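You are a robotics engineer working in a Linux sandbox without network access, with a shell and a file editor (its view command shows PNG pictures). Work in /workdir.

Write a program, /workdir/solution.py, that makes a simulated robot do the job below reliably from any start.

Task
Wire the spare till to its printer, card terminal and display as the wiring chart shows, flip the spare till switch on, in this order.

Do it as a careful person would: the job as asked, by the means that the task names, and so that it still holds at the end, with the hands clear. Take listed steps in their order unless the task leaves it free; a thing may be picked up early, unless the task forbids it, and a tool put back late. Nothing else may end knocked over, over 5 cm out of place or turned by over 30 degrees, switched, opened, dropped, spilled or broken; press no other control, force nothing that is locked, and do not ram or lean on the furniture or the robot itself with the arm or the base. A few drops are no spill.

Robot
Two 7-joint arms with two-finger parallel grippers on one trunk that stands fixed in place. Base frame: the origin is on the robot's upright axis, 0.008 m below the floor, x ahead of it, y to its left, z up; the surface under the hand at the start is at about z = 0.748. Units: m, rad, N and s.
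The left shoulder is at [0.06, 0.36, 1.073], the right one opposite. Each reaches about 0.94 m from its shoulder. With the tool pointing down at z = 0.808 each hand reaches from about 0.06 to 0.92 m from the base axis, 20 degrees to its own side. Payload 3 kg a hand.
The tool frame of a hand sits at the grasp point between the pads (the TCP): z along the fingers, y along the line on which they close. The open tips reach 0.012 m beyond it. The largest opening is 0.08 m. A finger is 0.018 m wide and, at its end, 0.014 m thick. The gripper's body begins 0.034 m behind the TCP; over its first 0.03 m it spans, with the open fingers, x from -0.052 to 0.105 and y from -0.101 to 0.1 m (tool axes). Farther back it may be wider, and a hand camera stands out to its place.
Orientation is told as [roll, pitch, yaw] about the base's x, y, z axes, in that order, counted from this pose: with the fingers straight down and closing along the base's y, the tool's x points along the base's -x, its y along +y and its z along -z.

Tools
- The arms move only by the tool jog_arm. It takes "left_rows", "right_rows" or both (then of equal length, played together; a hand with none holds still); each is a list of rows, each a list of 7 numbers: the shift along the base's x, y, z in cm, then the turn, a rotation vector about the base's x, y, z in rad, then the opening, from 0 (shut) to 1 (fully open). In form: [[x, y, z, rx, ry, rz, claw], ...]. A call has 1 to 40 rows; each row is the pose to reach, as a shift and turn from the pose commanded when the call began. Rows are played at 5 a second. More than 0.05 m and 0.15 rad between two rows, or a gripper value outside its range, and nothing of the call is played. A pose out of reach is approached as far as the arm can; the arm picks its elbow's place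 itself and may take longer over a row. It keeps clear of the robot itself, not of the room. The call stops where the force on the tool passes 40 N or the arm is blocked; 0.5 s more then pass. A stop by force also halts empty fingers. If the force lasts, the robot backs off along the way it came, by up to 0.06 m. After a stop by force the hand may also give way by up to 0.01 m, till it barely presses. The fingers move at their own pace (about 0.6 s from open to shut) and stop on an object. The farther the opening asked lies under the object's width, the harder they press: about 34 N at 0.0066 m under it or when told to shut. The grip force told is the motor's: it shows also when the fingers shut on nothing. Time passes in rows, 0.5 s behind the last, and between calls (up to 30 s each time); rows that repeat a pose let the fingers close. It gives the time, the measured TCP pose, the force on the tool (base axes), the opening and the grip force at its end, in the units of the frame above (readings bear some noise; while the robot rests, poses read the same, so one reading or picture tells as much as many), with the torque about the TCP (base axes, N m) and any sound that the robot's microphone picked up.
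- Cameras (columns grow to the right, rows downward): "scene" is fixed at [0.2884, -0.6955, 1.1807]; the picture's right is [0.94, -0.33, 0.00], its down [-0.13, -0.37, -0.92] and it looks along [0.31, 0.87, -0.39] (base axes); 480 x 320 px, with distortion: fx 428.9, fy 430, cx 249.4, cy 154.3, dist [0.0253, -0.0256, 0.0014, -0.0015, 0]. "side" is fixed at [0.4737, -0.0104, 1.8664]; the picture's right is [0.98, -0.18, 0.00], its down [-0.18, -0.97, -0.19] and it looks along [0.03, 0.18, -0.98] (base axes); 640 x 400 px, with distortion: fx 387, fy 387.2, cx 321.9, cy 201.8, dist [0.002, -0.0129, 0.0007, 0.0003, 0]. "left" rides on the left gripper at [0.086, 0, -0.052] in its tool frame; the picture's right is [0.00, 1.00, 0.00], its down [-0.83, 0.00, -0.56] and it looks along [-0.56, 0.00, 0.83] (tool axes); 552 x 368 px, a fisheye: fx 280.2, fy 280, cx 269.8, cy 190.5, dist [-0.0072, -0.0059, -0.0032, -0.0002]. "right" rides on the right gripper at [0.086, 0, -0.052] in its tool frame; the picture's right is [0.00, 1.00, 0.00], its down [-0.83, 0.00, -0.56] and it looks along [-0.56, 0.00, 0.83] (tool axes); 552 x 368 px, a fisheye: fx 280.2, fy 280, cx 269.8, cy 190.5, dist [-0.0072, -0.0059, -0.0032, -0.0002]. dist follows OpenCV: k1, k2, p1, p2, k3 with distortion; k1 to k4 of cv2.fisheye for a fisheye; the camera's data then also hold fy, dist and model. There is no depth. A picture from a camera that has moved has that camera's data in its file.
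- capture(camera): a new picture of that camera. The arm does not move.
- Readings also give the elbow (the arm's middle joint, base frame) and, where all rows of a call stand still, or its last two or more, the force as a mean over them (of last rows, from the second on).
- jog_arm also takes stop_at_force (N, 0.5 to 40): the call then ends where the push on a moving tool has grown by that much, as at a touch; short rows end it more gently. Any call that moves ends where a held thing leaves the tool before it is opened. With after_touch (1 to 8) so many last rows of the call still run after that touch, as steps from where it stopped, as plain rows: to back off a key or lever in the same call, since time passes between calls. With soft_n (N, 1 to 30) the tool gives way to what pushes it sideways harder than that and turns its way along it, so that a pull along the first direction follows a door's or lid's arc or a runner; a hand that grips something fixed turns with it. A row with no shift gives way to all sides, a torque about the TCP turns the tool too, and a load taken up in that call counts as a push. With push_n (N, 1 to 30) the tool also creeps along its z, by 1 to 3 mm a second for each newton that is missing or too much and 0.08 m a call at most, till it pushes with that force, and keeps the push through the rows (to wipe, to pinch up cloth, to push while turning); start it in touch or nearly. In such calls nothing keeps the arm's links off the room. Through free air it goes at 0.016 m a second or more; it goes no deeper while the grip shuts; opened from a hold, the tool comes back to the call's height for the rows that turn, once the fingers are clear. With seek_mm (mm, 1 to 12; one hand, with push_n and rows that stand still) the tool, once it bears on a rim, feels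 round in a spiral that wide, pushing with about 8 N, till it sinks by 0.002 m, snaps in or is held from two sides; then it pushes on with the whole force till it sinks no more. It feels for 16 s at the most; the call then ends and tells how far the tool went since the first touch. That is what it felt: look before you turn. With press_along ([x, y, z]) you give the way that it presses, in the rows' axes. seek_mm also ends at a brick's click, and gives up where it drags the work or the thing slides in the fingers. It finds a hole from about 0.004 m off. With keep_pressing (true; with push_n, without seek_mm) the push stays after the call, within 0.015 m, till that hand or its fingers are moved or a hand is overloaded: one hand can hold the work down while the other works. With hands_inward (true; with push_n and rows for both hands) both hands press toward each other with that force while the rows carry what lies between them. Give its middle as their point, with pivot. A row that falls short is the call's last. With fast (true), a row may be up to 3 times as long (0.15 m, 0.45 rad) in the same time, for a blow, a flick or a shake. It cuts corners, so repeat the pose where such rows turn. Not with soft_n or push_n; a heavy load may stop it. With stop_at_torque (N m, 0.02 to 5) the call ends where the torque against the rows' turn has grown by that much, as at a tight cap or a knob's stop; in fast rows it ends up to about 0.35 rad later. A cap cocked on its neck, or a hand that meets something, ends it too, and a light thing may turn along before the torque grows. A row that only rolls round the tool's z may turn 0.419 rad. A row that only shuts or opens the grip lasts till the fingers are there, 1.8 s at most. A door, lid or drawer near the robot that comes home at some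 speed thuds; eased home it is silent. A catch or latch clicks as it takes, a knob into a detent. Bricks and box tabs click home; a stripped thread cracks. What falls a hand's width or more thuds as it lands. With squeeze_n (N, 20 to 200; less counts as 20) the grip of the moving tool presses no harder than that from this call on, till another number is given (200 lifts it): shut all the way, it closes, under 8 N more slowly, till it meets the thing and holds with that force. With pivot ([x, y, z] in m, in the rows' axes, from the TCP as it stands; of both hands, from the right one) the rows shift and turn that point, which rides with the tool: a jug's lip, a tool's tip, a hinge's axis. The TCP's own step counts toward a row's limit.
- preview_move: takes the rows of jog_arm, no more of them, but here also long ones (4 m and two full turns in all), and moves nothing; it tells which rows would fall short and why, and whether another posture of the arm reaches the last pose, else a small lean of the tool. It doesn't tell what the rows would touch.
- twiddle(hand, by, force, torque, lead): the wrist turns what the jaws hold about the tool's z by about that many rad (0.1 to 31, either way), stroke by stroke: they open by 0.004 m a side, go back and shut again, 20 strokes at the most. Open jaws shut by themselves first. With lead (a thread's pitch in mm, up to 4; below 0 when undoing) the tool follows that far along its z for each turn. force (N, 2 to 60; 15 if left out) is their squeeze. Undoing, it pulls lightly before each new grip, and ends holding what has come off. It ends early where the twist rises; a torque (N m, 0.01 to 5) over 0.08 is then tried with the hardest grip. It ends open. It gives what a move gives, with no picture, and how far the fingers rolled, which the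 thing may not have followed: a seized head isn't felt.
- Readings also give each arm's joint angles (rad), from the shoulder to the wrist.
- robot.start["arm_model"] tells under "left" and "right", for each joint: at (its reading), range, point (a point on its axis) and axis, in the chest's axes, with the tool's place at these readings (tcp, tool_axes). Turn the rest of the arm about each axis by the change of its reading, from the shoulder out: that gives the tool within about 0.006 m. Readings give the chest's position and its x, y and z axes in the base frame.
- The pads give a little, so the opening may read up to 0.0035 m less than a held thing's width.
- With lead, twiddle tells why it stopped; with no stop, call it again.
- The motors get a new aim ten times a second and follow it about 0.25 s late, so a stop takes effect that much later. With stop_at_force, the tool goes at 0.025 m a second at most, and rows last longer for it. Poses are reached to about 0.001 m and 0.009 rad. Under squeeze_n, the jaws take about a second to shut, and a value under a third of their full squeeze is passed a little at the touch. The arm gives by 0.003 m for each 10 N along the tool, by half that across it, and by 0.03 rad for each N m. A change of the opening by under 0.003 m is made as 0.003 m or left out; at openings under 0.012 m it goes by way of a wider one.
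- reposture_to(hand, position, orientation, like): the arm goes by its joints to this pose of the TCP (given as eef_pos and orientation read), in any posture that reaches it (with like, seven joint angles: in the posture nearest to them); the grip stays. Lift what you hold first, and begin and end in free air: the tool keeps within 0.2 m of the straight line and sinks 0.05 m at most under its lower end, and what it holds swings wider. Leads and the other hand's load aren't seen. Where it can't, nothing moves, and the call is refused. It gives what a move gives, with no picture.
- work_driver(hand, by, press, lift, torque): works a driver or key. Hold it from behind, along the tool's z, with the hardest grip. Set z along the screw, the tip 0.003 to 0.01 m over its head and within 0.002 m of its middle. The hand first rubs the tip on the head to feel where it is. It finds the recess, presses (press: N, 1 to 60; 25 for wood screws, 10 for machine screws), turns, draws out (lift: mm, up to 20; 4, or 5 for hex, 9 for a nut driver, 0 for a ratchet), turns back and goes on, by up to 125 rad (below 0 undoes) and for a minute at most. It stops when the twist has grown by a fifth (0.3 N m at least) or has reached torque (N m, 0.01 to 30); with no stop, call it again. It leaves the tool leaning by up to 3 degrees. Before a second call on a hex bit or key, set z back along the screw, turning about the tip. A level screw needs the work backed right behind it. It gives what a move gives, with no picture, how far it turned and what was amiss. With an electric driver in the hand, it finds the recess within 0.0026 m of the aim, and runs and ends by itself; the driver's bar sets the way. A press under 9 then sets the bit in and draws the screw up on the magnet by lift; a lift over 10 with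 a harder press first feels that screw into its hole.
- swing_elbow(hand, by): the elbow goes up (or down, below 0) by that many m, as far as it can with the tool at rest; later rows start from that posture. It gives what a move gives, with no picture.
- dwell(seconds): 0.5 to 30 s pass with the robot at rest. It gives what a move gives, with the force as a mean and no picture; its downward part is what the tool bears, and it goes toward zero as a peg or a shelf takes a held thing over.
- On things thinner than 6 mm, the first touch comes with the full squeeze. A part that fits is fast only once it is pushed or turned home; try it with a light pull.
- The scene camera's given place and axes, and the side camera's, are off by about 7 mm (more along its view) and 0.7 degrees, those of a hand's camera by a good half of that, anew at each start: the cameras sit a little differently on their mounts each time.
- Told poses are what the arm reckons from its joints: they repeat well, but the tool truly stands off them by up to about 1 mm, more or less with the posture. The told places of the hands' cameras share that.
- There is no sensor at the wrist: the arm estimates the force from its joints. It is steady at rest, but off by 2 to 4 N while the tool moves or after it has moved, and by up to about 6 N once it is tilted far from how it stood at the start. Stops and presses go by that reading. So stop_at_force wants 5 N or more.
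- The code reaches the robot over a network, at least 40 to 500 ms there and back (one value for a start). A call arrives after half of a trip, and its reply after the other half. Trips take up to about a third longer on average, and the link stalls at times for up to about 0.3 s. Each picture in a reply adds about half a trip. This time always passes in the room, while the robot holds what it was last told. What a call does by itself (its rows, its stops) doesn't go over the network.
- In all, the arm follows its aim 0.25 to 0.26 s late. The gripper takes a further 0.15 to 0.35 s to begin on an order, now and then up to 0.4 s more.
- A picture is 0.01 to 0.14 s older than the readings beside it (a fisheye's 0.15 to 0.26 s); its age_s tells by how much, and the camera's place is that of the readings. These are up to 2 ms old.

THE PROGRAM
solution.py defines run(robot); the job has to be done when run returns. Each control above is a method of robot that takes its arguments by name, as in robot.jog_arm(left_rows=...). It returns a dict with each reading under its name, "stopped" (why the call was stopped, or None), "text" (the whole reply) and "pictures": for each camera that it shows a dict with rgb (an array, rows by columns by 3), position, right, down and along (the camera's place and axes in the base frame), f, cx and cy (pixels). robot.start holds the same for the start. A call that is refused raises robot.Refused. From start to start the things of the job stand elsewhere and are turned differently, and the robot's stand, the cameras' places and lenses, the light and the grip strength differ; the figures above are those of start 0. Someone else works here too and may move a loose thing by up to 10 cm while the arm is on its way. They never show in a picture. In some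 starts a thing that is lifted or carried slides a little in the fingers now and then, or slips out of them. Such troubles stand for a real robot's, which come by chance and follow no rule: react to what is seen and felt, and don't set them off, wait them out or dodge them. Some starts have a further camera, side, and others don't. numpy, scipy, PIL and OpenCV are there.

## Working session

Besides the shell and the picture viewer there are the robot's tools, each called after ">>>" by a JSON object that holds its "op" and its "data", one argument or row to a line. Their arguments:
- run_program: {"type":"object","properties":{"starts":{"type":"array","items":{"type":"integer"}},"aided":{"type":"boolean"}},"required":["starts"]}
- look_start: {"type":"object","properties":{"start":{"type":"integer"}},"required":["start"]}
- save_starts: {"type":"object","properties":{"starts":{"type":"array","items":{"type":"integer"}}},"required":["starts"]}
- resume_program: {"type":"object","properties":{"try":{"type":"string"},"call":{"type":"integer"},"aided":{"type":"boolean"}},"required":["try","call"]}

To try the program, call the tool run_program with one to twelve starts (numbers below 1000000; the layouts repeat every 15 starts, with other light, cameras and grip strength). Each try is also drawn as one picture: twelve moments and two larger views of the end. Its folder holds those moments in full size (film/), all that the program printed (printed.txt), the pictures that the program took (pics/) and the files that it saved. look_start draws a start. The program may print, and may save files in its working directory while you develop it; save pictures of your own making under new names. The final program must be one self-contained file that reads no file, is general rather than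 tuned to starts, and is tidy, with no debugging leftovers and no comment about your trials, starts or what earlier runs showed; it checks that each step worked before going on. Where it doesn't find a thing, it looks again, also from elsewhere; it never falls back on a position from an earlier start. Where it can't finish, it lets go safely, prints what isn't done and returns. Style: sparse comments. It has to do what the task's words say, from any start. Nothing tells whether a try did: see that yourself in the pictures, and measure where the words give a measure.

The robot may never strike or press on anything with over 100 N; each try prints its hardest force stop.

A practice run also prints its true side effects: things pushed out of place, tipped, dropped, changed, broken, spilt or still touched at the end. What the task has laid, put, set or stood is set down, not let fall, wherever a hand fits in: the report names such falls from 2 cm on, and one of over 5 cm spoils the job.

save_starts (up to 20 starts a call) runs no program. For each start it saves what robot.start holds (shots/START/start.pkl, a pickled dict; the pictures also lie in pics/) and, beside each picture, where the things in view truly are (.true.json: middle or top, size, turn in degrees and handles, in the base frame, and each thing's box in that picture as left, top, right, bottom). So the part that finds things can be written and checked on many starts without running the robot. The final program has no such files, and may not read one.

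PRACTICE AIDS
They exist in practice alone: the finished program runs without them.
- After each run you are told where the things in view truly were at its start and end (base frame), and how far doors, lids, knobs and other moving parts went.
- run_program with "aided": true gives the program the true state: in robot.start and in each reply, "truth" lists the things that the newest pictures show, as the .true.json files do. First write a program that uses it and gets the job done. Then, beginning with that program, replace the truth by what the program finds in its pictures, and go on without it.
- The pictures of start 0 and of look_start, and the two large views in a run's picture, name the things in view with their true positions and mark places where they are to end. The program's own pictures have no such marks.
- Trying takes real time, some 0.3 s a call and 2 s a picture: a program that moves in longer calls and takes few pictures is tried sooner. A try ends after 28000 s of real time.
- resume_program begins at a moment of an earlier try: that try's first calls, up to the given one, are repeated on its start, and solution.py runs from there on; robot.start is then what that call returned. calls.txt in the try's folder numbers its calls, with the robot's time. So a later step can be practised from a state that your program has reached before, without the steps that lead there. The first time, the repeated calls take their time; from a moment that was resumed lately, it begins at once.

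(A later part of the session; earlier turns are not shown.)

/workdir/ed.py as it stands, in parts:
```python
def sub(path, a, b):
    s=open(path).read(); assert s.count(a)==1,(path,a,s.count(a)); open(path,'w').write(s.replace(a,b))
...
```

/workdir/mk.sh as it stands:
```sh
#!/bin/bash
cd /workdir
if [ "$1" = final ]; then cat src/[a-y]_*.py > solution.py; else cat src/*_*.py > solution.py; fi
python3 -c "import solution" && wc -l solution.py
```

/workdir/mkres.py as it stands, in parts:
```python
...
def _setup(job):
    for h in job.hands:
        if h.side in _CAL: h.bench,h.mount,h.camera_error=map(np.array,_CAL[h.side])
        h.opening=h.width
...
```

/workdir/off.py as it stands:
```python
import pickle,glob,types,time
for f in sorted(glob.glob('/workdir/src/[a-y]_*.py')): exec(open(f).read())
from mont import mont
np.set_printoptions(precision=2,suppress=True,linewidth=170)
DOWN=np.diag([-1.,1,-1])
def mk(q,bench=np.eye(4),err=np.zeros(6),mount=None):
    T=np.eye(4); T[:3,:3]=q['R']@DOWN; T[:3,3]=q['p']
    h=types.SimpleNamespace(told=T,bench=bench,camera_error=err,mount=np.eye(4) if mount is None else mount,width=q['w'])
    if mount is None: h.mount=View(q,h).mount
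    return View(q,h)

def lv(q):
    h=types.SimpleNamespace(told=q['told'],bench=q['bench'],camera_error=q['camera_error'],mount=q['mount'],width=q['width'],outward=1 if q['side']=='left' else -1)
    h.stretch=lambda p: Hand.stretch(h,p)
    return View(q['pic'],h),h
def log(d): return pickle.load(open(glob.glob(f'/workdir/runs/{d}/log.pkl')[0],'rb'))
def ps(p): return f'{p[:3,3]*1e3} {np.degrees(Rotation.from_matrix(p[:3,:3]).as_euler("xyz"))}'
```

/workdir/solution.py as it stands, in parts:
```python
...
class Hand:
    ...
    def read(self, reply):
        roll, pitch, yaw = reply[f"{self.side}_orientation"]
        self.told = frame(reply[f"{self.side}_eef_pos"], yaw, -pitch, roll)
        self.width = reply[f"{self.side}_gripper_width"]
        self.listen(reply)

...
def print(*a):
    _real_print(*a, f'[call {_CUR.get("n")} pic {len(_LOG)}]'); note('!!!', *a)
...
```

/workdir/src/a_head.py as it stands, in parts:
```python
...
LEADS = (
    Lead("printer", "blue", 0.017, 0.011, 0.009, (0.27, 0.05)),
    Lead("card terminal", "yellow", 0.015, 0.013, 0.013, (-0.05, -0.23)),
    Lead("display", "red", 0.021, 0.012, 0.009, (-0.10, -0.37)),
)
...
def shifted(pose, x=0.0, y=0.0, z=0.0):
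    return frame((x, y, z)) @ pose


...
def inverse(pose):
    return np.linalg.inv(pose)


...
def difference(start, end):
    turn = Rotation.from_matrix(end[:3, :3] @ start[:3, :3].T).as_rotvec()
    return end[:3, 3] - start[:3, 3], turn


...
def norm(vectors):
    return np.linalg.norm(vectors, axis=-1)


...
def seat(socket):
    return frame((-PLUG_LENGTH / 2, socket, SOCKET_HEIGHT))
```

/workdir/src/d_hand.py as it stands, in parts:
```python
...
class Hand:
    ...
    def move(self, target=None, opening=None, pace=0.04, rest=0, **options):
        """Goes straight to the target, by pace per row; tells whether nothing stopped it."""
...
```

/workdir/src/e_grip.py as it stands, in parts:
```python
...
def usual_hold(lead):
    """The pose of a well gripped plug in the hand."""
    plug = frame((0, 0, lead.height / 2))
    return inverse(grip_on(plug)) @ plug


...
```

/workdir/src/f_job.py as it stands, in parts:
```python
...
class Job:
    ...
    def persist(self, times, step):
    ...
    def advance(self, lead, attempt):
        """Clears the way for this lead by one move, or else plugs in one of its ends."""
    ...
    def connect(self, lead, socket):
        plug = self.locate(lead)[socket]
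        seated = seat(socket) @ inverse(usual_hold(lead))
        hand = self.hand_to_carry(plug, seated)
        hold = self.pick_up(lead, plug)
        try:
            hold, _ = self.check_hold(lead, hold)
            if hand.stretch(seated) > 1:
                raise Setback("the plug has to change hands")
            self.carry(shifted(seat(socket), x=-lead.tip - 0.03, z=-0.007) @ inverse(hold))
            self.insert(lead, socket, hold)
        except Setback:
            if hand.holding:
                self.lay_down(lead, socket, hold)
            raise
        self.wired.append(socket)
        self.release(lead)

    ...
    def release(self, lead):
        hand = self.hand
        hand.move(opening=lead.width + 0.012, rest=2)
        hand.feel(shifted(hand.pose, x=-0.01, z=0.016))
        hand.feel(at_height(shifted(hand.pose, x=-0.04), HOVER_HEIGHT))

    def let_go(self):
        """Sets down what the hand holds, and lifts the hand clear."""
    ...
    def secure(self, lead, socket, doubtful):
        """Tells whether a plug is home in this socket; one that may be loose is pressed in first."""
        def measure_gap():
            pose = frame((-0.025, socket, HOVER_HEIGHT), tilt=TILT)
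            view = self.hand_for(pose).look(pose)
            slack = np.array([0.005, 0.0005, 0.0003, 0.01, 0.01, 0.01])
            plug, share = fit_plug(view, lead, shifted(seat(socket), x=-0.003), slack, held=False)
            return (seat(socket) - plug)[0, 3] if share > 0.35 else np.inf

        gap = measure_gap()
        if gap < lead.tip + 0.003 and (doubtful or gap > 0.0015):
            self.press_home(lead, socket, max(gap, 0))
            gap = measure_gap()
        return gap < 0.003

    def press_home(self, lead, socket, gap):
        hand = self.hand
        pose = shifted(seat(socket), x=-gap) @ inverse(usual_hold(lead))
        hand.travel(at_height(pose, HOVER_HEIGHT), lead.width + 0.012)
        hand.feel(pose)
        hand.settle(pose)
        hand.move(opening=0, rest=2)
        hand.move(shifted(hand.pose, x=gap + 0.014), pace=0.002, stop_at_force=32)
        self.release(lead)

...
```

```bash
cd /workdir && cp -r src src_v13 && cat ed.py && cat src/z_debug.py && ls && ls runs 2>/dev/null | tail -5
```

```text
def sub(path, a, b):
    s=open(path).read(); assert s.count(a)==1,(path,a,s.count(a)); open(path,'w').write(s.replace(a,b))
a_='src/a_head.py'; v='src/b_view.py'; p='src/c_plug.py'; h='src/d_hand.py'; g='src/e_grip.py'; j='src/f_job.py'; z='src/z_debug.py'


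# ---- development only ----
import pickle, sys, time, traceback
np.set_printoptions(precision=1, suppress=True, linewidth=170)
_LOG = []; _T = []; _real_print = print; _CUR = {}
def note(*a): _T.append(' '.join(str(x) for x in a))
def print(*a):
    _real_print(*a, f'[call {_CUR.get("n")} pic {len(_LOG)}]'); note('!!!', *a)
def ps(p): return f'{p[:3,3]*1e3} {np.degrees(Rotation.from_matrix(p[:3,:3]).as_euler("xyz"))}'
class _Proxy:
    def __init__(s, r): s.r = r; s.start = r.start; s.Refused = r.Refused; _CUR['n'] = 0
    def __getattr__(s, name):
        def call(**kw):
            r = getattr(s.r, name)(**kw); _CUR['r'] = r; _CUR['n'] += 1
            return r
        return call
def _who():
    f = sys._getframe(2); names = []
    while f and len(names) < 3: names.append(f.f_code.co_name); f = f.f_back
    return '<'.join(names)
_move = Hand.move
def _m(s, target=None, opening=None, pace=0.04, rest=0, **o):
    ok = _move(s, target, opening, pace, rest, **o); r = _CUR['r']
    ex = [l[:110] for l in r['text'].split('\n') if not l.startswith(('left', 'right', 'chest', 'time'))]
    note(f' {_CUR["n"]} t{r["time"]:.0f}', s.side[0], _who(), ps(s.pose), 'e', '-' if target is None else round(norm(difference(s.pose, target)[0])*1e3, 1), 'w', round(s.width*1e3, 1), 'f', np.array(r[s.side+'_wrist_force']), ex or '')
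    return ok
Hand.move = _m
_cap = Hand.capture
def _c(s):
    v = _cap(s); r = _CUR['r']
    _LOG.append(dict(pic=dict(r['pictures'][s.side]), told=s.told, bench=s.bench, camera_error=s.camera_error, mount=s.mount, width=s.width, side=s.side, truth=r.get('truth'), who=_who(), call=_CUR['n'], joints=r.get(s.side+'_joint angles')))
    _CUR['truth'] = [(t['name'], inverse(s.bench) @ frame(t['centre'], np.radians(t['yaw']+90)) @ frame((-.0015 if 'yel' in t['name'] else .0005, 0, 0)), t['tilt']) for t in r.get('truth') or [] if 'plug' in t['name']]
    note(f' {_CUR["n"]} PIC', len(_LOG)-1, _who())
    return v
Hand.capture = _c
def _true(lead, p):
    c = [t for t in _CUR['truth'] if t[0].startswith(lead.colour)]
    if not c: return ''
    t = min(c, key=lambda t: norm(difference(t[1], p)[0])); d = inverse(t[1]) @ p
    return f'ERR {d[:3,3]*1e3} {np.degrees(heading(d)):.0f} tilt {t[2]}'
def _wrap(name, show):
    f = globals()[name]
    def g(*a, **k):
        r = f(*a, **k); note('   ', name, show(r, *a, **k)); return r
    globals()[name] = g
_wrap('match_plug', lambda r, v, lead, *a: f'{lead.colour} {r[0]:.2f} {ps(r[1])} {_true(lead, r[1])}')
_wrap('fit_plug', lambda r, v, lead, g, slack, held: f'{lead.colour} {r[1]:.2f} {ps(inverse(v.hand @ usual_hold(lead) if held else g) @ r[0])} {_true(lead, r[0])}')
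_wrap('guess_bench', lambda r, *a: round(r[0], 1))
_wrap('calibrate', lambda r, *a: f'{ps(r[0])} {r[1]*1e3}')
_wrap('plan_grip', lambda r, h, lead, plug, *a: f'cost {r[0]:.2f} {ps(inverse(plug) @ r[1])} open {r[2]*1e3:.1f}')
_wrap('lies_on', lambda r, v, a, b: f'{a.colour} on {b.colour} {r}')
_STEPS = []
def _step(name):
    f = getattr(Job, name)
    def g(s, lead, socket, *a):
        t = f'{name[0]}:{lead.colour[0].upper()}{lead.sockets.index(socket)+1}' + (f'>{a[0]*1e3:.0f}' if name == 'shift' else '')
        _STEPS.append(t); note('=====', t, {l.colour: [ps(p) for p in d.values()] for l, d in s.located.items()})
        return f(s, lead, socket, *a)
    setattr(Job, name, g)
for _n in ('shift', 'connect', 'press_home'): _step(_n)
_wrap('free_spot', lambda r, *a: ps(r))
_realign = Hand.realign
def _re(s, view, socket):
    b = s.bench; _realign(s, view, socket); note('    realign', socket, 'NONE' if b is s.bench else (inverse(b) @ s.bench)[:3, 3] * 1e3)
Hand.realign = _re
_run = run
def run(robot):
    t = time.time()
    try: _run(_Proxy(robot))
    except Exception: print(traceback.format_exc())
    _real_print(*_STEPS, 'calls', _CUR['n'], 'pics', len(_LOG), 'real', round(time.time()-t))
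    open('trace.txt', 'w').write('\n'.join(_T)+'\n'); pickle.dump(_LOG, open('log.pkl', 'wb'))
ba0.py
ba1.py
ba2.py
base.py
body.py
ed.py
faults.py
g1.py
g2.py
mk.sh
mkres.py
mont.py
off.py
pics
runs
sh.py
shots
solution.py
src
src_v10
src_v11
src_v12
src_v13
src_v9
start0
t0.py
t1.py
t10.py
t11.py
t2.py
t3.py
t4.py
t5.py
t6.py
t7.py
t8.py
t9.py
v
vis0.py
014_start214
014_start215
014_start218
014_start222
014_start226
```

```bash
cd /workdir && python3 - <<'E'
from ed import *
sub(j,"""            return (seat(socket) - plug)[0, 3] if share > 0.35 else np.inf
""","""            gap, *offset = difference(plug, seat(socket))[0]
            return gap if share > 0.35 and norm(offset) < 0.006 else np.inf
""")
sub(j,"""        hand.move(shifted(hand.pose, x=gap + 0.014), pace=0.002, stop_at_force=32)
""","""        if hand.holding:
            hand.move(shifted(hand.pose, x=gap + 0.014), pace=0.002, stop_at_force=32)
""")
E
grep -n "fit_plug\|=====\|!!!" runs/014_start222/trace.txt | cut -c1-170 | sed -n 1,60p; ls shots | head -30; cat shots/3/pics/000_scene.true.json | head -c 2500
```

```text
46:===== s:B1>414 {'yellow': ['[-71.4 154.1   6.5] [  0.   0. -16.]', '[-137.1  -66.4    6.5] [  0.   0. -16.]'], 'blue': ['[-209.   285.8    5.5] [0. 0. 4.]', '[-206.5  
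75:===== s:B2>234 {'yellow': ['[-71.7 153.8   6.5] [  0.   0. -16.]', '[-138.2  -66.     6.5] [  0.   0. -16.]'], 'blue': ['[-66.9 414.    5.5] [ 0.  0. 12.]', '[-204.8  
95:!!! Attempt 1: the plug has slipped out of the fingers
100:    fit_plug blue 0.00 [0. 0. 0.] [0. 0. 0.] ERR [73.5 64.6 29.9] -3 tilt 90
103:    fit_plug blue 0.00 [0. 0. 0.] [0. 0. 0.] ERR [  63.7 -155.2   29.9] -3 tilt 90
115:===== s:Y2>-216 {'yellow': ['[-71.6 154.3   6.5] [  0.   0. -16.]', '[-138.3  -65.9    6.5] [  0.   0. -16.]'], 'blue': ['[-66.5 414.5   5.5] [ 0.  0. 12.]', '[-90.8 
151:===== s:Y1>-50 {'yellow': ['[-71.9 144.8   6.5] [ 0.  0. 36.]', '[ -64.4 -217.1    6.5] [  0.   0. -16.]'], 'blue': ['[-64.2 413.8   5.5] [ 0.  0. 12.]', '[-89.5 200.
184:===== c:B2 {'yellow': ['[-69.3 -48.4   6.5] [  0.   0. -12.]', '[ -66.4 -216.5    6.5] [ 0.  0. -8.]'], 'blue': ['[-67.2 414.7   5.5] [ 0.  0. 12.]', '[-90.9 201.4   
198:    fit_plug blue 1.00 [-0.2  0.   0.7] [ 0.4 -0.3 -0.4] ERR [ 0.4 -0.7 -0.3] -0 tilt 90
203:    fit_plug blue 1.00 [-0.2 -0.   0.8] [ 0.3 -0.2 -0.4] ERR [ 0.3 -1.5 -0.2] 0 tilt 90
207:    fit_plug blue 1.00 [-0.4 -0.   0.8] [ 0.4 -0.6 -0.5] ERR [-0.2 -1.8 -0. ] 0 tilt 90
213:!!! Attempt 1: the plug has slipped out of the fingers
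218:    fit_plug blue 0.00 [0. 0. 0.] [0. 0. 0.] ERR [ -48.6 -136.9   30.3] -40 tilt 90
221:    fit_plug blue 1.00 [-2.8  4.6 -0.2] [  0.1   0.1 -11.1] ERR [-0.6 -1.4  0.1] 0 tilt 90
222:===== p:B2 {'yellow': ['[-69.3 -48.4   6.5] [  0.   0. -12.]', '[ -66.4 -216.5    6.5] [ 0.  0. -8.]'], 'blue': ['[-67.2 414.7   5.5] [ 0.  0. 12.]', '[-90.9 201.4   
233:    fit_plug blue 0.92 [-1.1  0.6 -8.4] [ 0.2 -5.9 -1.6] ERR [ 0.7 -1.3  1.9] -0 tilt 112
242:===== s:B2>56 {'yellow': ['[-69.1 -49.    6.5] [  0.   0. -12.]', '[ -66.2 -217.     6.5] [ 0.  0. -8.]'], 'blue': ['[-68.8 407.9   5.5] [ 0.  0. 44.]', '[-6.5 59.2  
257:!!! Attempt 2: the blue plug has moved
261:    fit_plug blue 0.00 [0. 0. 0.] [0. 0. 0.] ERR [ -48.6 -136.9   30.3] -40 tilt 90
264:    fit_plug blue 0.93 [-1.2  0.3 -8.2] [ 0.2 -3.9 -1.6] ERR [ 0.7 -1.7  2.1] -0 tilt 112
265:===== p:B2 {'yellow': ['[-69.1 -49.    6.5] [  0.   0. -12.]', '[ -66.2 -217.     6.5] [ 0.  0. -8.]'], 'blue': ['[-68.8 407.9   5.5] [ 0.  0. 44.]', '[-6.5 59.2  5.5
276:    fit_plug blue 0.84 [-2.2  1.9 -8.4] [ 0.4 -4.2 -5.8] ERR [-0.1 -2.1  1.9] 2 tilt 114
284:===== s:B2>56 {'yellow': ['[-68.9 -48.3   6.5] [  0.   0. -12.]', '[ -66.3 -216.9    6.5] [ 0.  0. -8.]'], 'blue': ['[-69.4 407.    5.5] [ 0.  0. 44.]', '[-7.2 60.6  
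298:!!! Attempt 3: the blue plug has moved
302:    fit_plug blue 0.00 [0. 0. 0.] [0. 0. 0.] ERR [ -48.6 -136.9   30.3] -40 tilt 90
305:    fit_plug blue 0.86 [-2.7  1.9 -8.4] [ 0.5 -5.9 -5.8] ERR [-0.5 -2.1  1.9] 2 tilt 114
306:===== p:B2 {'yellow': ['[-68.9 -48.3   6.5] [  0.   0. -12.]', '[ -66.3 -216.9    6.5] [ 0.  0. -8.]'], 'blue': ['[-69.4 407.    5.5] [ 0.  0. 44.]', '[-7.2 60.6  5.5
316:    fit_plug blue 0.79 [-3.4  2.2 -7.6] [ 0.5 -2.9 -7.6] ERR [-0.2 -1.7  3.7] 2 tilt 114
324:===== s:B2>57 {'yellow': ['[-68.6 -48.9   6.5] [  0.   0. -12.]', '[ -66.6 -216.4    6.5] [ 0.  0. -8.]'], 'blue': ['[-69.6 406.9   5.5] [ 0.  0. 44.]', '[-6.7 61.1  
339:!!! Attempt 4: the blue plug has moved
343:    fit_plug blue 0.00 [0. 0. 0.] [0. 0. 0.] ERR [ -48.6 -136.9   30.3] -40 tilt 90
346:    fit_plug blue 0.80 [-3.6  2.6 -7.3] [ 0.6 -3.  -7.2] ERR [-0.5 -1.3  4. ] 2 tilt 114
347:===== p:B2 {'yellow': ['[-68.6 -48.9   6.5] [  0.   0. -12.]', '[ -66.6 -216.4    6.5] [ 0.  0. -8.]'], 'blue': ['[-69.6 406.9   5.5] [ 0.  0. 44.]', '[-6.7 61.1  5.5
357:    fit_plug blue 0.00 [0. 0. 0.] [0. 0. 0.] ERR [16.5 12.5 30.3] 17 tilt 90
366:===== c:B1 {'yellow': ['[-68.7 -49.2   6.5] [  0.   0. -12.]', '[ -66.1 -217.2    6.5] [ 0.  0. -8.]'], 'blue': ['[-69.8 406.2   5.5] [ 0.  0. 44.]', '[-39.7  42.1   
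385:    fit_plug blue 1.00 [ 0.  -0.   0.3] [ 0.3  0.  -0.5] ERR [ 0.5 -1.4 -0.2] -0 tilt 90
392:!!! Attempt 5: the plug has slipped out of the fingers
397:    fit_plug blue 0.00 [0. 0. 0.] [0. 0. 0.] ERR [ 37.5 -49.3  30.3] -3 tilt 90
400:    fit_plug blue 0.12 [-1.2  2.1 -0. ] [-0.   0.   0.1] ERR [13.9 14.9 30.3] 21 tilt 90
408:===== c:B1 {'yellow': ['[-69.  -48.6   6.5] [  0.   0. -12.]', '[ -65.5 -217.5    6.5] [ 0.  0. -8.]'], 'blue': ['[-58.3 317.3   5.5] [0. 0. 8.]', '[-38.7  41.5   5.5
422:    fit_plug blue 1.00 [ 0.1 -0.  -0. ] [-0.2  0.5  0.2] ERR [ 0.  -1.  -0.6] -0 tilt 90
427:    fit_plug blue 1.00 [ 0. -0.  0.] [-0.3  0.6  0.2] ERR [-0.4 -1.3 -0.1] -0 tilt 90
431:    fit_plug blue 1.00 [-0.2 -0.   0.1] [-0.2  0.2  0.2] ERR [-0.7 -1.6 -0.1] -0 tilt 90
441:===== c:B2 {'yellow': ['[-69.4 -48.    6.5] [ 0.  0. -8.]', '[ -67.1 -216.3    6.5] [ 0.  0. -8.]'], 'blue': ['[-39.7  43.9   5.5] [ 0.  0. -8.]']}
455:    fit_plug blue 1.00 [ 0.  -0.1  0.9] [ 0.1  0.2 -0.1] ERR [-0.3 -1.4  0.1] -1 tilt 90
461:    fit_plug blue 1.00 [ 0.2 -0.1  0.9] [ 0.   0.3 -0.1] ERR [-0.  -1.7 -0.5] -1 tilt 90
466:    fit_plug blue 1.00 [-0.1 -0.1  0.9] [ 0.1  0.  -0.2] ERR [-0.8 -0.9 -0.1] -1 tilt 90
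478:===== c:Y2 {'red': ['[ -90.2 -118.1    6. ] [  0.   0. -16.]', '[-166.5 -335.4    6. ] [  0.   0. -20.]'], 'yellow': ['[-68.3 -48.6   6.5] [  0.   0. -12.]', '[ -67.5
493:    fit_plug yellow 1.00 [-0.2 -0.   0. ] [ 0.1 -0.  -0.6] ERR [-0.3  0.2  0.3] -0 tilt 90
498:    fit_plug yellow 1.00 [-0.2 -0.   0. ] [ 0.2 -0.1 -0.8] ERR [-0.6  0.1 -0.1] 0 tilt 90
502:    fit_plug yellow 1.00 [-0.5 -0.1  0. ] [ 0.  -0.2 -0.8] ERR [-0.1 -0.1  0.2] -1 tilt 90
513:    fit_plug blue 1.00 [ 3.7  0.5 -0.2] [-0.   0.1  0. ] ERR [ 0.3 -1.1 -0.1] 0 tilt 91
514:===== p:B1 {'red': ['[ -90.2 -118.1    6. ] [  0.   0. -16.]', '[-166.5 -335.4    6. ] [  0.   0. -20.]'], 'yellow': ['[-68.3 -48.6   6.5] [  0.   0. -12.]', '[ -67.5
524:    fit_plug blue 1.00 [ 3.8  0.1 -0.3] [ 0.  -0.1 -0.2] ERR [ 0.4 -1.6 -0.2] 0 tilt 91
527:    fit_plug blue 1.00 [ 3.8  0.5 -0.1] [-0.   0.1 -0. ] ERR [-0.4 -1.  -0. ] 0 tilt 90
528:===== p:B2 {'red': ['[ -90.2 -118.1    6. ] [  0.   0. -16.]', '[-166.5 -335.4    6. ] [  0.   0. -20.]'], 'yellow': ['[-68.3 -48.6   6.5] [  0.   0. -12.]', '[ -67.5
538:    fit_plug blue 1.00 [ 3.3  0.1 -0.3] [ 0.  -0.  -0.2] ERR [-0.9 -1.4 -0.2] 0 tilt 91
542:    fit_plug yellow 0.18 [ 0.7  1.7 -0. ] [-0.  0.  0.] ERR [13.7  3.7 29.6] -4 tilt 90
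549:===== c:Y1 {'red': ['[ -89.5 -118.1    6. ] [  0.   0. -16.]', '[-165.7 -336.1    6. ] [  0.   0. -20.]'], 'yellow': ['[-67.2 -48.1   6.5] [  0.   0. -12.]', '[ -30.4
563:    fit_plug yellow 1.00 [ 1.7 -0.1 -0.5] [-0.2 -0.5  0.2] ERR [ 0.3  0.3 -0. ] -0 tilt 90
0
1
10
11
12
13
14
15
16
17
18
19
2
3
4
5
6
7
8
9
{"time_s": 0.0, "things": [{"name": "blue lead", "centre": [0.62, 0.372, 0.741], "corners": [[0.743, 0.458, 0.744], [0.628, 0.471, 0.741], [0.56, 0.307, 0.741], [0.682, 0.236, 0.744]], "top_z": 0.744, "box": [234, 153, 282, 175]}, {"name": "blue plug", "centre": [0.766, 0.451, 0.744], "size": [0.017, 0.011, 0.053], "yaw": -105.0, "tilt": 90, "foot_top_z": [0.739, 0.75], "box": [282, 153, 292, 157]}, {"name": "blue plug", "centre": [0.705, 0.229, 0.744], "size": [0.017, 0.011, 0.053], "yaw": -105.0, "tilt": 90, "foot_top_z": [0.739, 0.75], "box": [274, 172, 292, 177]}, {"name": "yellow lead", "centre": [0.566, 0.027, 0.741], "corners": [[0.669, -0.081, 0.745], [0.654, 0.149, 0.745], [0.54, 0.125, 0.741], [0.544, -0.068, 0.741]], "top_z": 0.745, "box": [221, 183, 289, 221]}, {"name": "yellow plug", "centre": [0.68, 0.15, 0.745], "size": [0.015, 0.013, 0.057], "yaw": -86.0, "tilt": 90, "foot_top_z": [0.739, 0.752], "box": [269, 180, 288, 186]}, {"name": "yellow plug", "centre": [0.695, -0.079, 0.745], "size": [0.015, 0.013, 0.057], "yaw": -86.0, "tilt": 90, "foot_top_z": [0.739, 0.752], "box": [289, 211, 313, 220]}, {"name": "red lead", "centre": [0.437, -0.165, 0.737], "corners": [[0.57, -0.097, 0.745], [0.462, -0.066, 0.743], [0.371, -0.221, 0.726], [0.479, -0.308, 0.745]], "top_z": 0.745, "box": [151, 217, 248, 279]}, {"name": "red plug", "centre": [0.592, -0.106, 0.745], "size": [0.021, 0.012, 0.053], "yaw": -113.0, "tilt": 90, "foot_top_z": [0.739, 0.751], "box":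 [247, 218, 271, 228]}, {"name": "red plug", "centre": [0.502, -0.318, 0.745], "size": [0.021, 0.012, 0.053], "yaw": -113.0, "tilt": 90, "foot_top_z": [0.739, 0.751], "box": [205, 273, 235, 288]}, {"name": "spare till switch", "centre": [0.817, -0.126, 0.801], "handles": [[0.816, -0.126, 0.806]], "moves": "turns", "axis": [-0.01, 1.0, 0.0], "pivot": [0.817, -0.126, 0.799], "now": -12.0, "shut_open": [-12.0, 12.0], "box": [351, 195, 367, 204]}]}
```

View /workdir/start0/pics/000_scene.png

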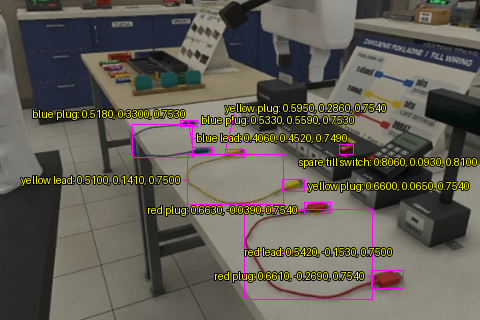

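```bash
cd /workdir && cp src_v13/f_job.py src/f_job.py && python3 - <<'E'
from ed import *
sub(j,"""            return (seat(socket) - plug)[0, 3] if share > 0.35 else np.inf

        gap = measure_gap()
        if gap < lead.tip + 0.003 and (doubtful or gap > 0.0015):
            self.press_home(lead, socket, max(gap, 0))
            gap = measure_gap()
        return gap < 0.003

    def press_home(self, lead, socket, gap):
        hand = self.hand
        pose = shifted(seat(socket), x=-gap) @ inverse(usual_hold(lead))
""","""            gap, _, sag = difference(plug, seat(socket))[0]
            return gap if share > 0.35 and sag < 0.018 else np.inf, sag > 0.005

        gap, hanging = measure_gap()
        if gap < lead.tip + 0.003 and (doubtful or hanging or gap > 0.0015):
            self.reseat(lead, socket, max(gap, 0), hanging)
            gap, hanging = measure_gap()
        return gap < 0.003 and not hanging

    def reseat(self, lead, socket, gap, hanging):
        \"\"\"Presses a loose plug home; one that hangs by its tip is drawn out and laid down.\"\"\"
        hand = self.hand
        pose = shifted(seat(socket), x=-gap, z=-0.008 * hanging) @ inverse(usual_hold(lead))
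""")
sub(j,"""        hand.move(shifted(hand.pose, x=gap + 0.014), pace=0.002, stop_at_force=32)
        self.release(lead)
""","""        if hanging or not hand.holding:
            self.let_go()
        else:
            hand.move(shifted(hand.pose, x=gap + 0.014), pace=0.002, stop_at_force=32)
            self.release(lead)
""")
sub(j,'"""Tells whether a plug is home in this socket; one that may be loose is pressed in first."""','"""Tells whether a plug is home in this socket; one that may be loose is seen to first."""')
sub(z,"'press_home'","'reseat'")
E
grep -n press_home faults.py; cat mkres.py body.py; sed -n 228,242p runs/014_start222/trace.txt | cut -c1-200
```

```text
"""mkres.py RUN BODYFILE : builds a solution.py that starts with the run's calibration"""
from off import *
import sys
L=log(sys.argv[1]); call=int(sys.argv[2]); cal={}
for q in L:
    if 'survey' not in q['who'] and (q['call']<=call or q['side'] not in cal): cal[q['side']]=[q[k].tolist() for k in('bench','mount','camera_error')]
s=''.join(open(f).read() for f in sorted(glob.glob('src/*_*.py')))
s+=f'''
_CAL={cal}
def _setup(job):
    for h in job.hands:
        if h.side in _CAL: h.bench,h.mount,h.camera_error=map(np.array,_CAL[h.side])
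        h.opening=h.width
'''+open(sys.argv[3]).read()
open('solution.py','w').write(s)
def _do(job):
    _setup(job); hand=job.hand
    hand.move(rest=2,push_n=5)
    hand.move(opening=FULL_OPENING,rest=4,push_n=5)
    hand.move(at_height(hand.pose,0.085),pace=0.01,rest=2)
    hand.capture()
Job.do=_do
 155 t286 l _faulty<release<press_home [-17.6  49.2  41.6] [  0.4 -13.1  -0.2] e - w 28.9 f [-0.1 -0.1 -0.4] 
 156 t288 l _faulty<feel<release [-26.9  48.9  57.4] [  0.5 -13.2  -0.2] e 0.8 w 28.9 f [ 1.5  1.1 -2. ] 
 157 t290 l _faulty<feel<release [-67.1  48.5  85. ] [  0.4 -13.2  -0.2] e 0.4 w 28.9 f [ 1.6  0.6 -0.6] 
 158 t292 l _faulty<travel<look [-24.8  50.4  84.4] [  0.2 -14.3  -0.2] e 0.7 w 80.1 f [ 0.8  0.7 -0.5] 
 159 PIC 44 look<measure_gap<secure
    fit_plug blue 0.92 [-1.1  0.6 -8.4] [ 0.2 -5.9 -1.6] ERR [ 0.7 -1.3  1.9] -0 tilt 112
 160 t295 l _faulty<travel<look [-240.1  -70.3  250.1] [-0.1 -0.1  0.1] e 0.3 w 80.1 f [ 0.2  1.4 -0.2] 
 161 PIC 45 look<locate<in_the_way
    match_plug yellow 0.82 [ -66.2 -217.     6.5] [ 0.  0. -8.] ERR [-0.  -2.  -0.2] -3 tilt 90
    match_plug yellow 0.79 [-69.1 -49.    6.5] [  0.   0. -12.] ERR [-1.1 -2.6 -0.2] 0 tilt 90
    match_plug yellow 0.15 [-252.1 -109.5    6.5] [ 0.  0. 88.] ERR [-166.8 -101.2   -0.2] 100 tilt 90
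    match_plug blue 0.65 [-6.5 59.2  5.5] [0. 0. 8.] ERR [ 15.1   7.6 -20.2] 9 tilt 112
    match_plug blue 0.73 [-68.8 407.9   5.5] [ 0.  0. 44.] ERR [ 1.5  0.5 -0.2] 4 tilt 90
    match_plug blue 0.70 [-70.8 405.8   5.5] [ 0.  0. 44.] ERR [-1.3  0.1 -0.2] 4 tilt 90
===== s:B2>56 {'yellow': ['[-69.1 -49.    6.5] [  0.   0. -12.]', '[ -66.2 -217.     6.5] [ 0.  0. -8.]'], 'blue': ['[-68.8 407.9   5.5] [ 0.  0. 44.]', '[-6.5 59.2  5.5] [0. 0. 8.]']}
```

```bash
cd /workdir && cat > body.py <<'E'
def _do(job):
    _setup(job)
    job.persist(4, lambda attempt: job.advance(LEADS[0], attempt + 1))
    job.persist(4, lambda attempt: job.advance(LEADS[0], attempt))
Job.do=_do
E
python3 mkres.py 014_start222 157 body.py && sed -n 150,160p runs/014_start222/calls.txt | cut -c1-120
```

```text
150 276.1 s jog_arm
151 278.4 s jog_arm
152 279.7 s jog_arm
153 281.4 s jog_arm
154 284.6 s jog_arm
155 286.1 s jog_arm
156 287.7 s jog_arm
157 290.5 s jog_arm
158 292.0 s jog_arm
159 292.3 s capture
160 295.3 s jog_arm
```

>>> {"op": "resume_program", "data": {
  "try": "014_start222",
  "call": 157,
  "aided": true
}}

```text
start 222: the program ran to its end; ended at 405 s after 66 calls; force stops 0; side effects: none; picture: runs/015_start222/film.png
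truly, at the start (base frame, m): blue lead middle [0.433, 0.223, 0.737]; blue plug middle [0.557, 0.332, 0.747], turned -92.0 degrees; blue plug middle [0.55, 0.103, 0.747], turned -95.0 degrees; yellow lead middle [0.538, 0.125, 0.744]; yellow plug middle [0.691, 0.194, 0.748], turned -109.0 degrees; yellow plug middle [0.616, -0.023, 0.748], turned -109.0 degrees; red lead middle [0.503, -0.138, 0.744]; red plug middle [0.658, -0.077, 0.747], turned -112.0 degrees; red plug middle [0.572, -0.29, 0.747], turned -112.0 degrees; spare till switch middle [0.804, -0.065, 0.804], turned to -12.0 degrees (shut -12.0, open 12.0)
truly, at the end (base frame, m): blue lead middle [0.624, 0.206, 0.756]; blue plug middle [0.748, 0.308, 0.777], turned -93.0 degrees; blue plug middle [0.739, 0.088, 0.777], turned -93.0 degrees; yellow lead middle [0.556, -0.071, 0.745]; yellow plug middle [0.685, -0.008, 0.748], turned -105.0 degrees; yellow plug middle [0.679, -0.176, 0.748], turned -98.0 degrees; red lead middle [0.503, -0.138, 0.744]; red plug middle [0.658, -0.077, 0.747], turned -112.0 degrees; red plug middle [0.572, -0.29, 0.747], turned -112.0 degrees; spare till switch middle [0.804, -0.065, 0.804], turned to -12.0 degrees (shut -12.0, open 12.0)
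truly, parts that move: spare till switch turns from -12 (shut) to 12 (open) degrees: -12 at the start, -12 to -12 on the way, -12 at the end
Not done: the card terminal is not wired; the display is not wired; the till is not switched on [call 66 pic 17]
r:B2 c:B1 c:B2 calls 66 pics 17 real 153
```

```bash
cd /workdir && ./mk.sh final && python3 - <<'E'
import ast,re
s=open('solution.py').read(); t=ast.parse(s)
names=set()
for n in ast.walk(t):
    if isinstance(n,(ast.FunctionDef,ast.ClassDef)): names.add(n.name)
    if isinstance(n,ast.Name) and isinstance(n.ctx,ast.Store): names.add(n.id)
    if isinstance(n,ast.Attribute) and isinstance(n.ctx,ast.Store): names.add(n.attr)
    if isinstance(n,ast.alias): names.add(n.asname or n.name)
print([n for n in names if len(re.findall(r'\b'+n+r'\b',s))<2])
for f in ast.walk(t):
    if isinstance(f,ast.FunctionDef):
        st={n.id for n in ast.walk(f) if isinstance(n,ast.Name) and isinstance(n.ctx,ast.Store)}|{a.arg for a in f.args.args}
        ld={n.id for n in ast.walk(f) if isinstance(n,ast.Name) and isinstance(n.ctx,ast.Load)}
        if st-ld-{'_','self'}: print(f.name, st-ld)
print(max(map(len,s.split('\n'))), 'open(' in s, 'truth' in s)
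E
```

```text
1038 solution.py
[]
124 False False
```

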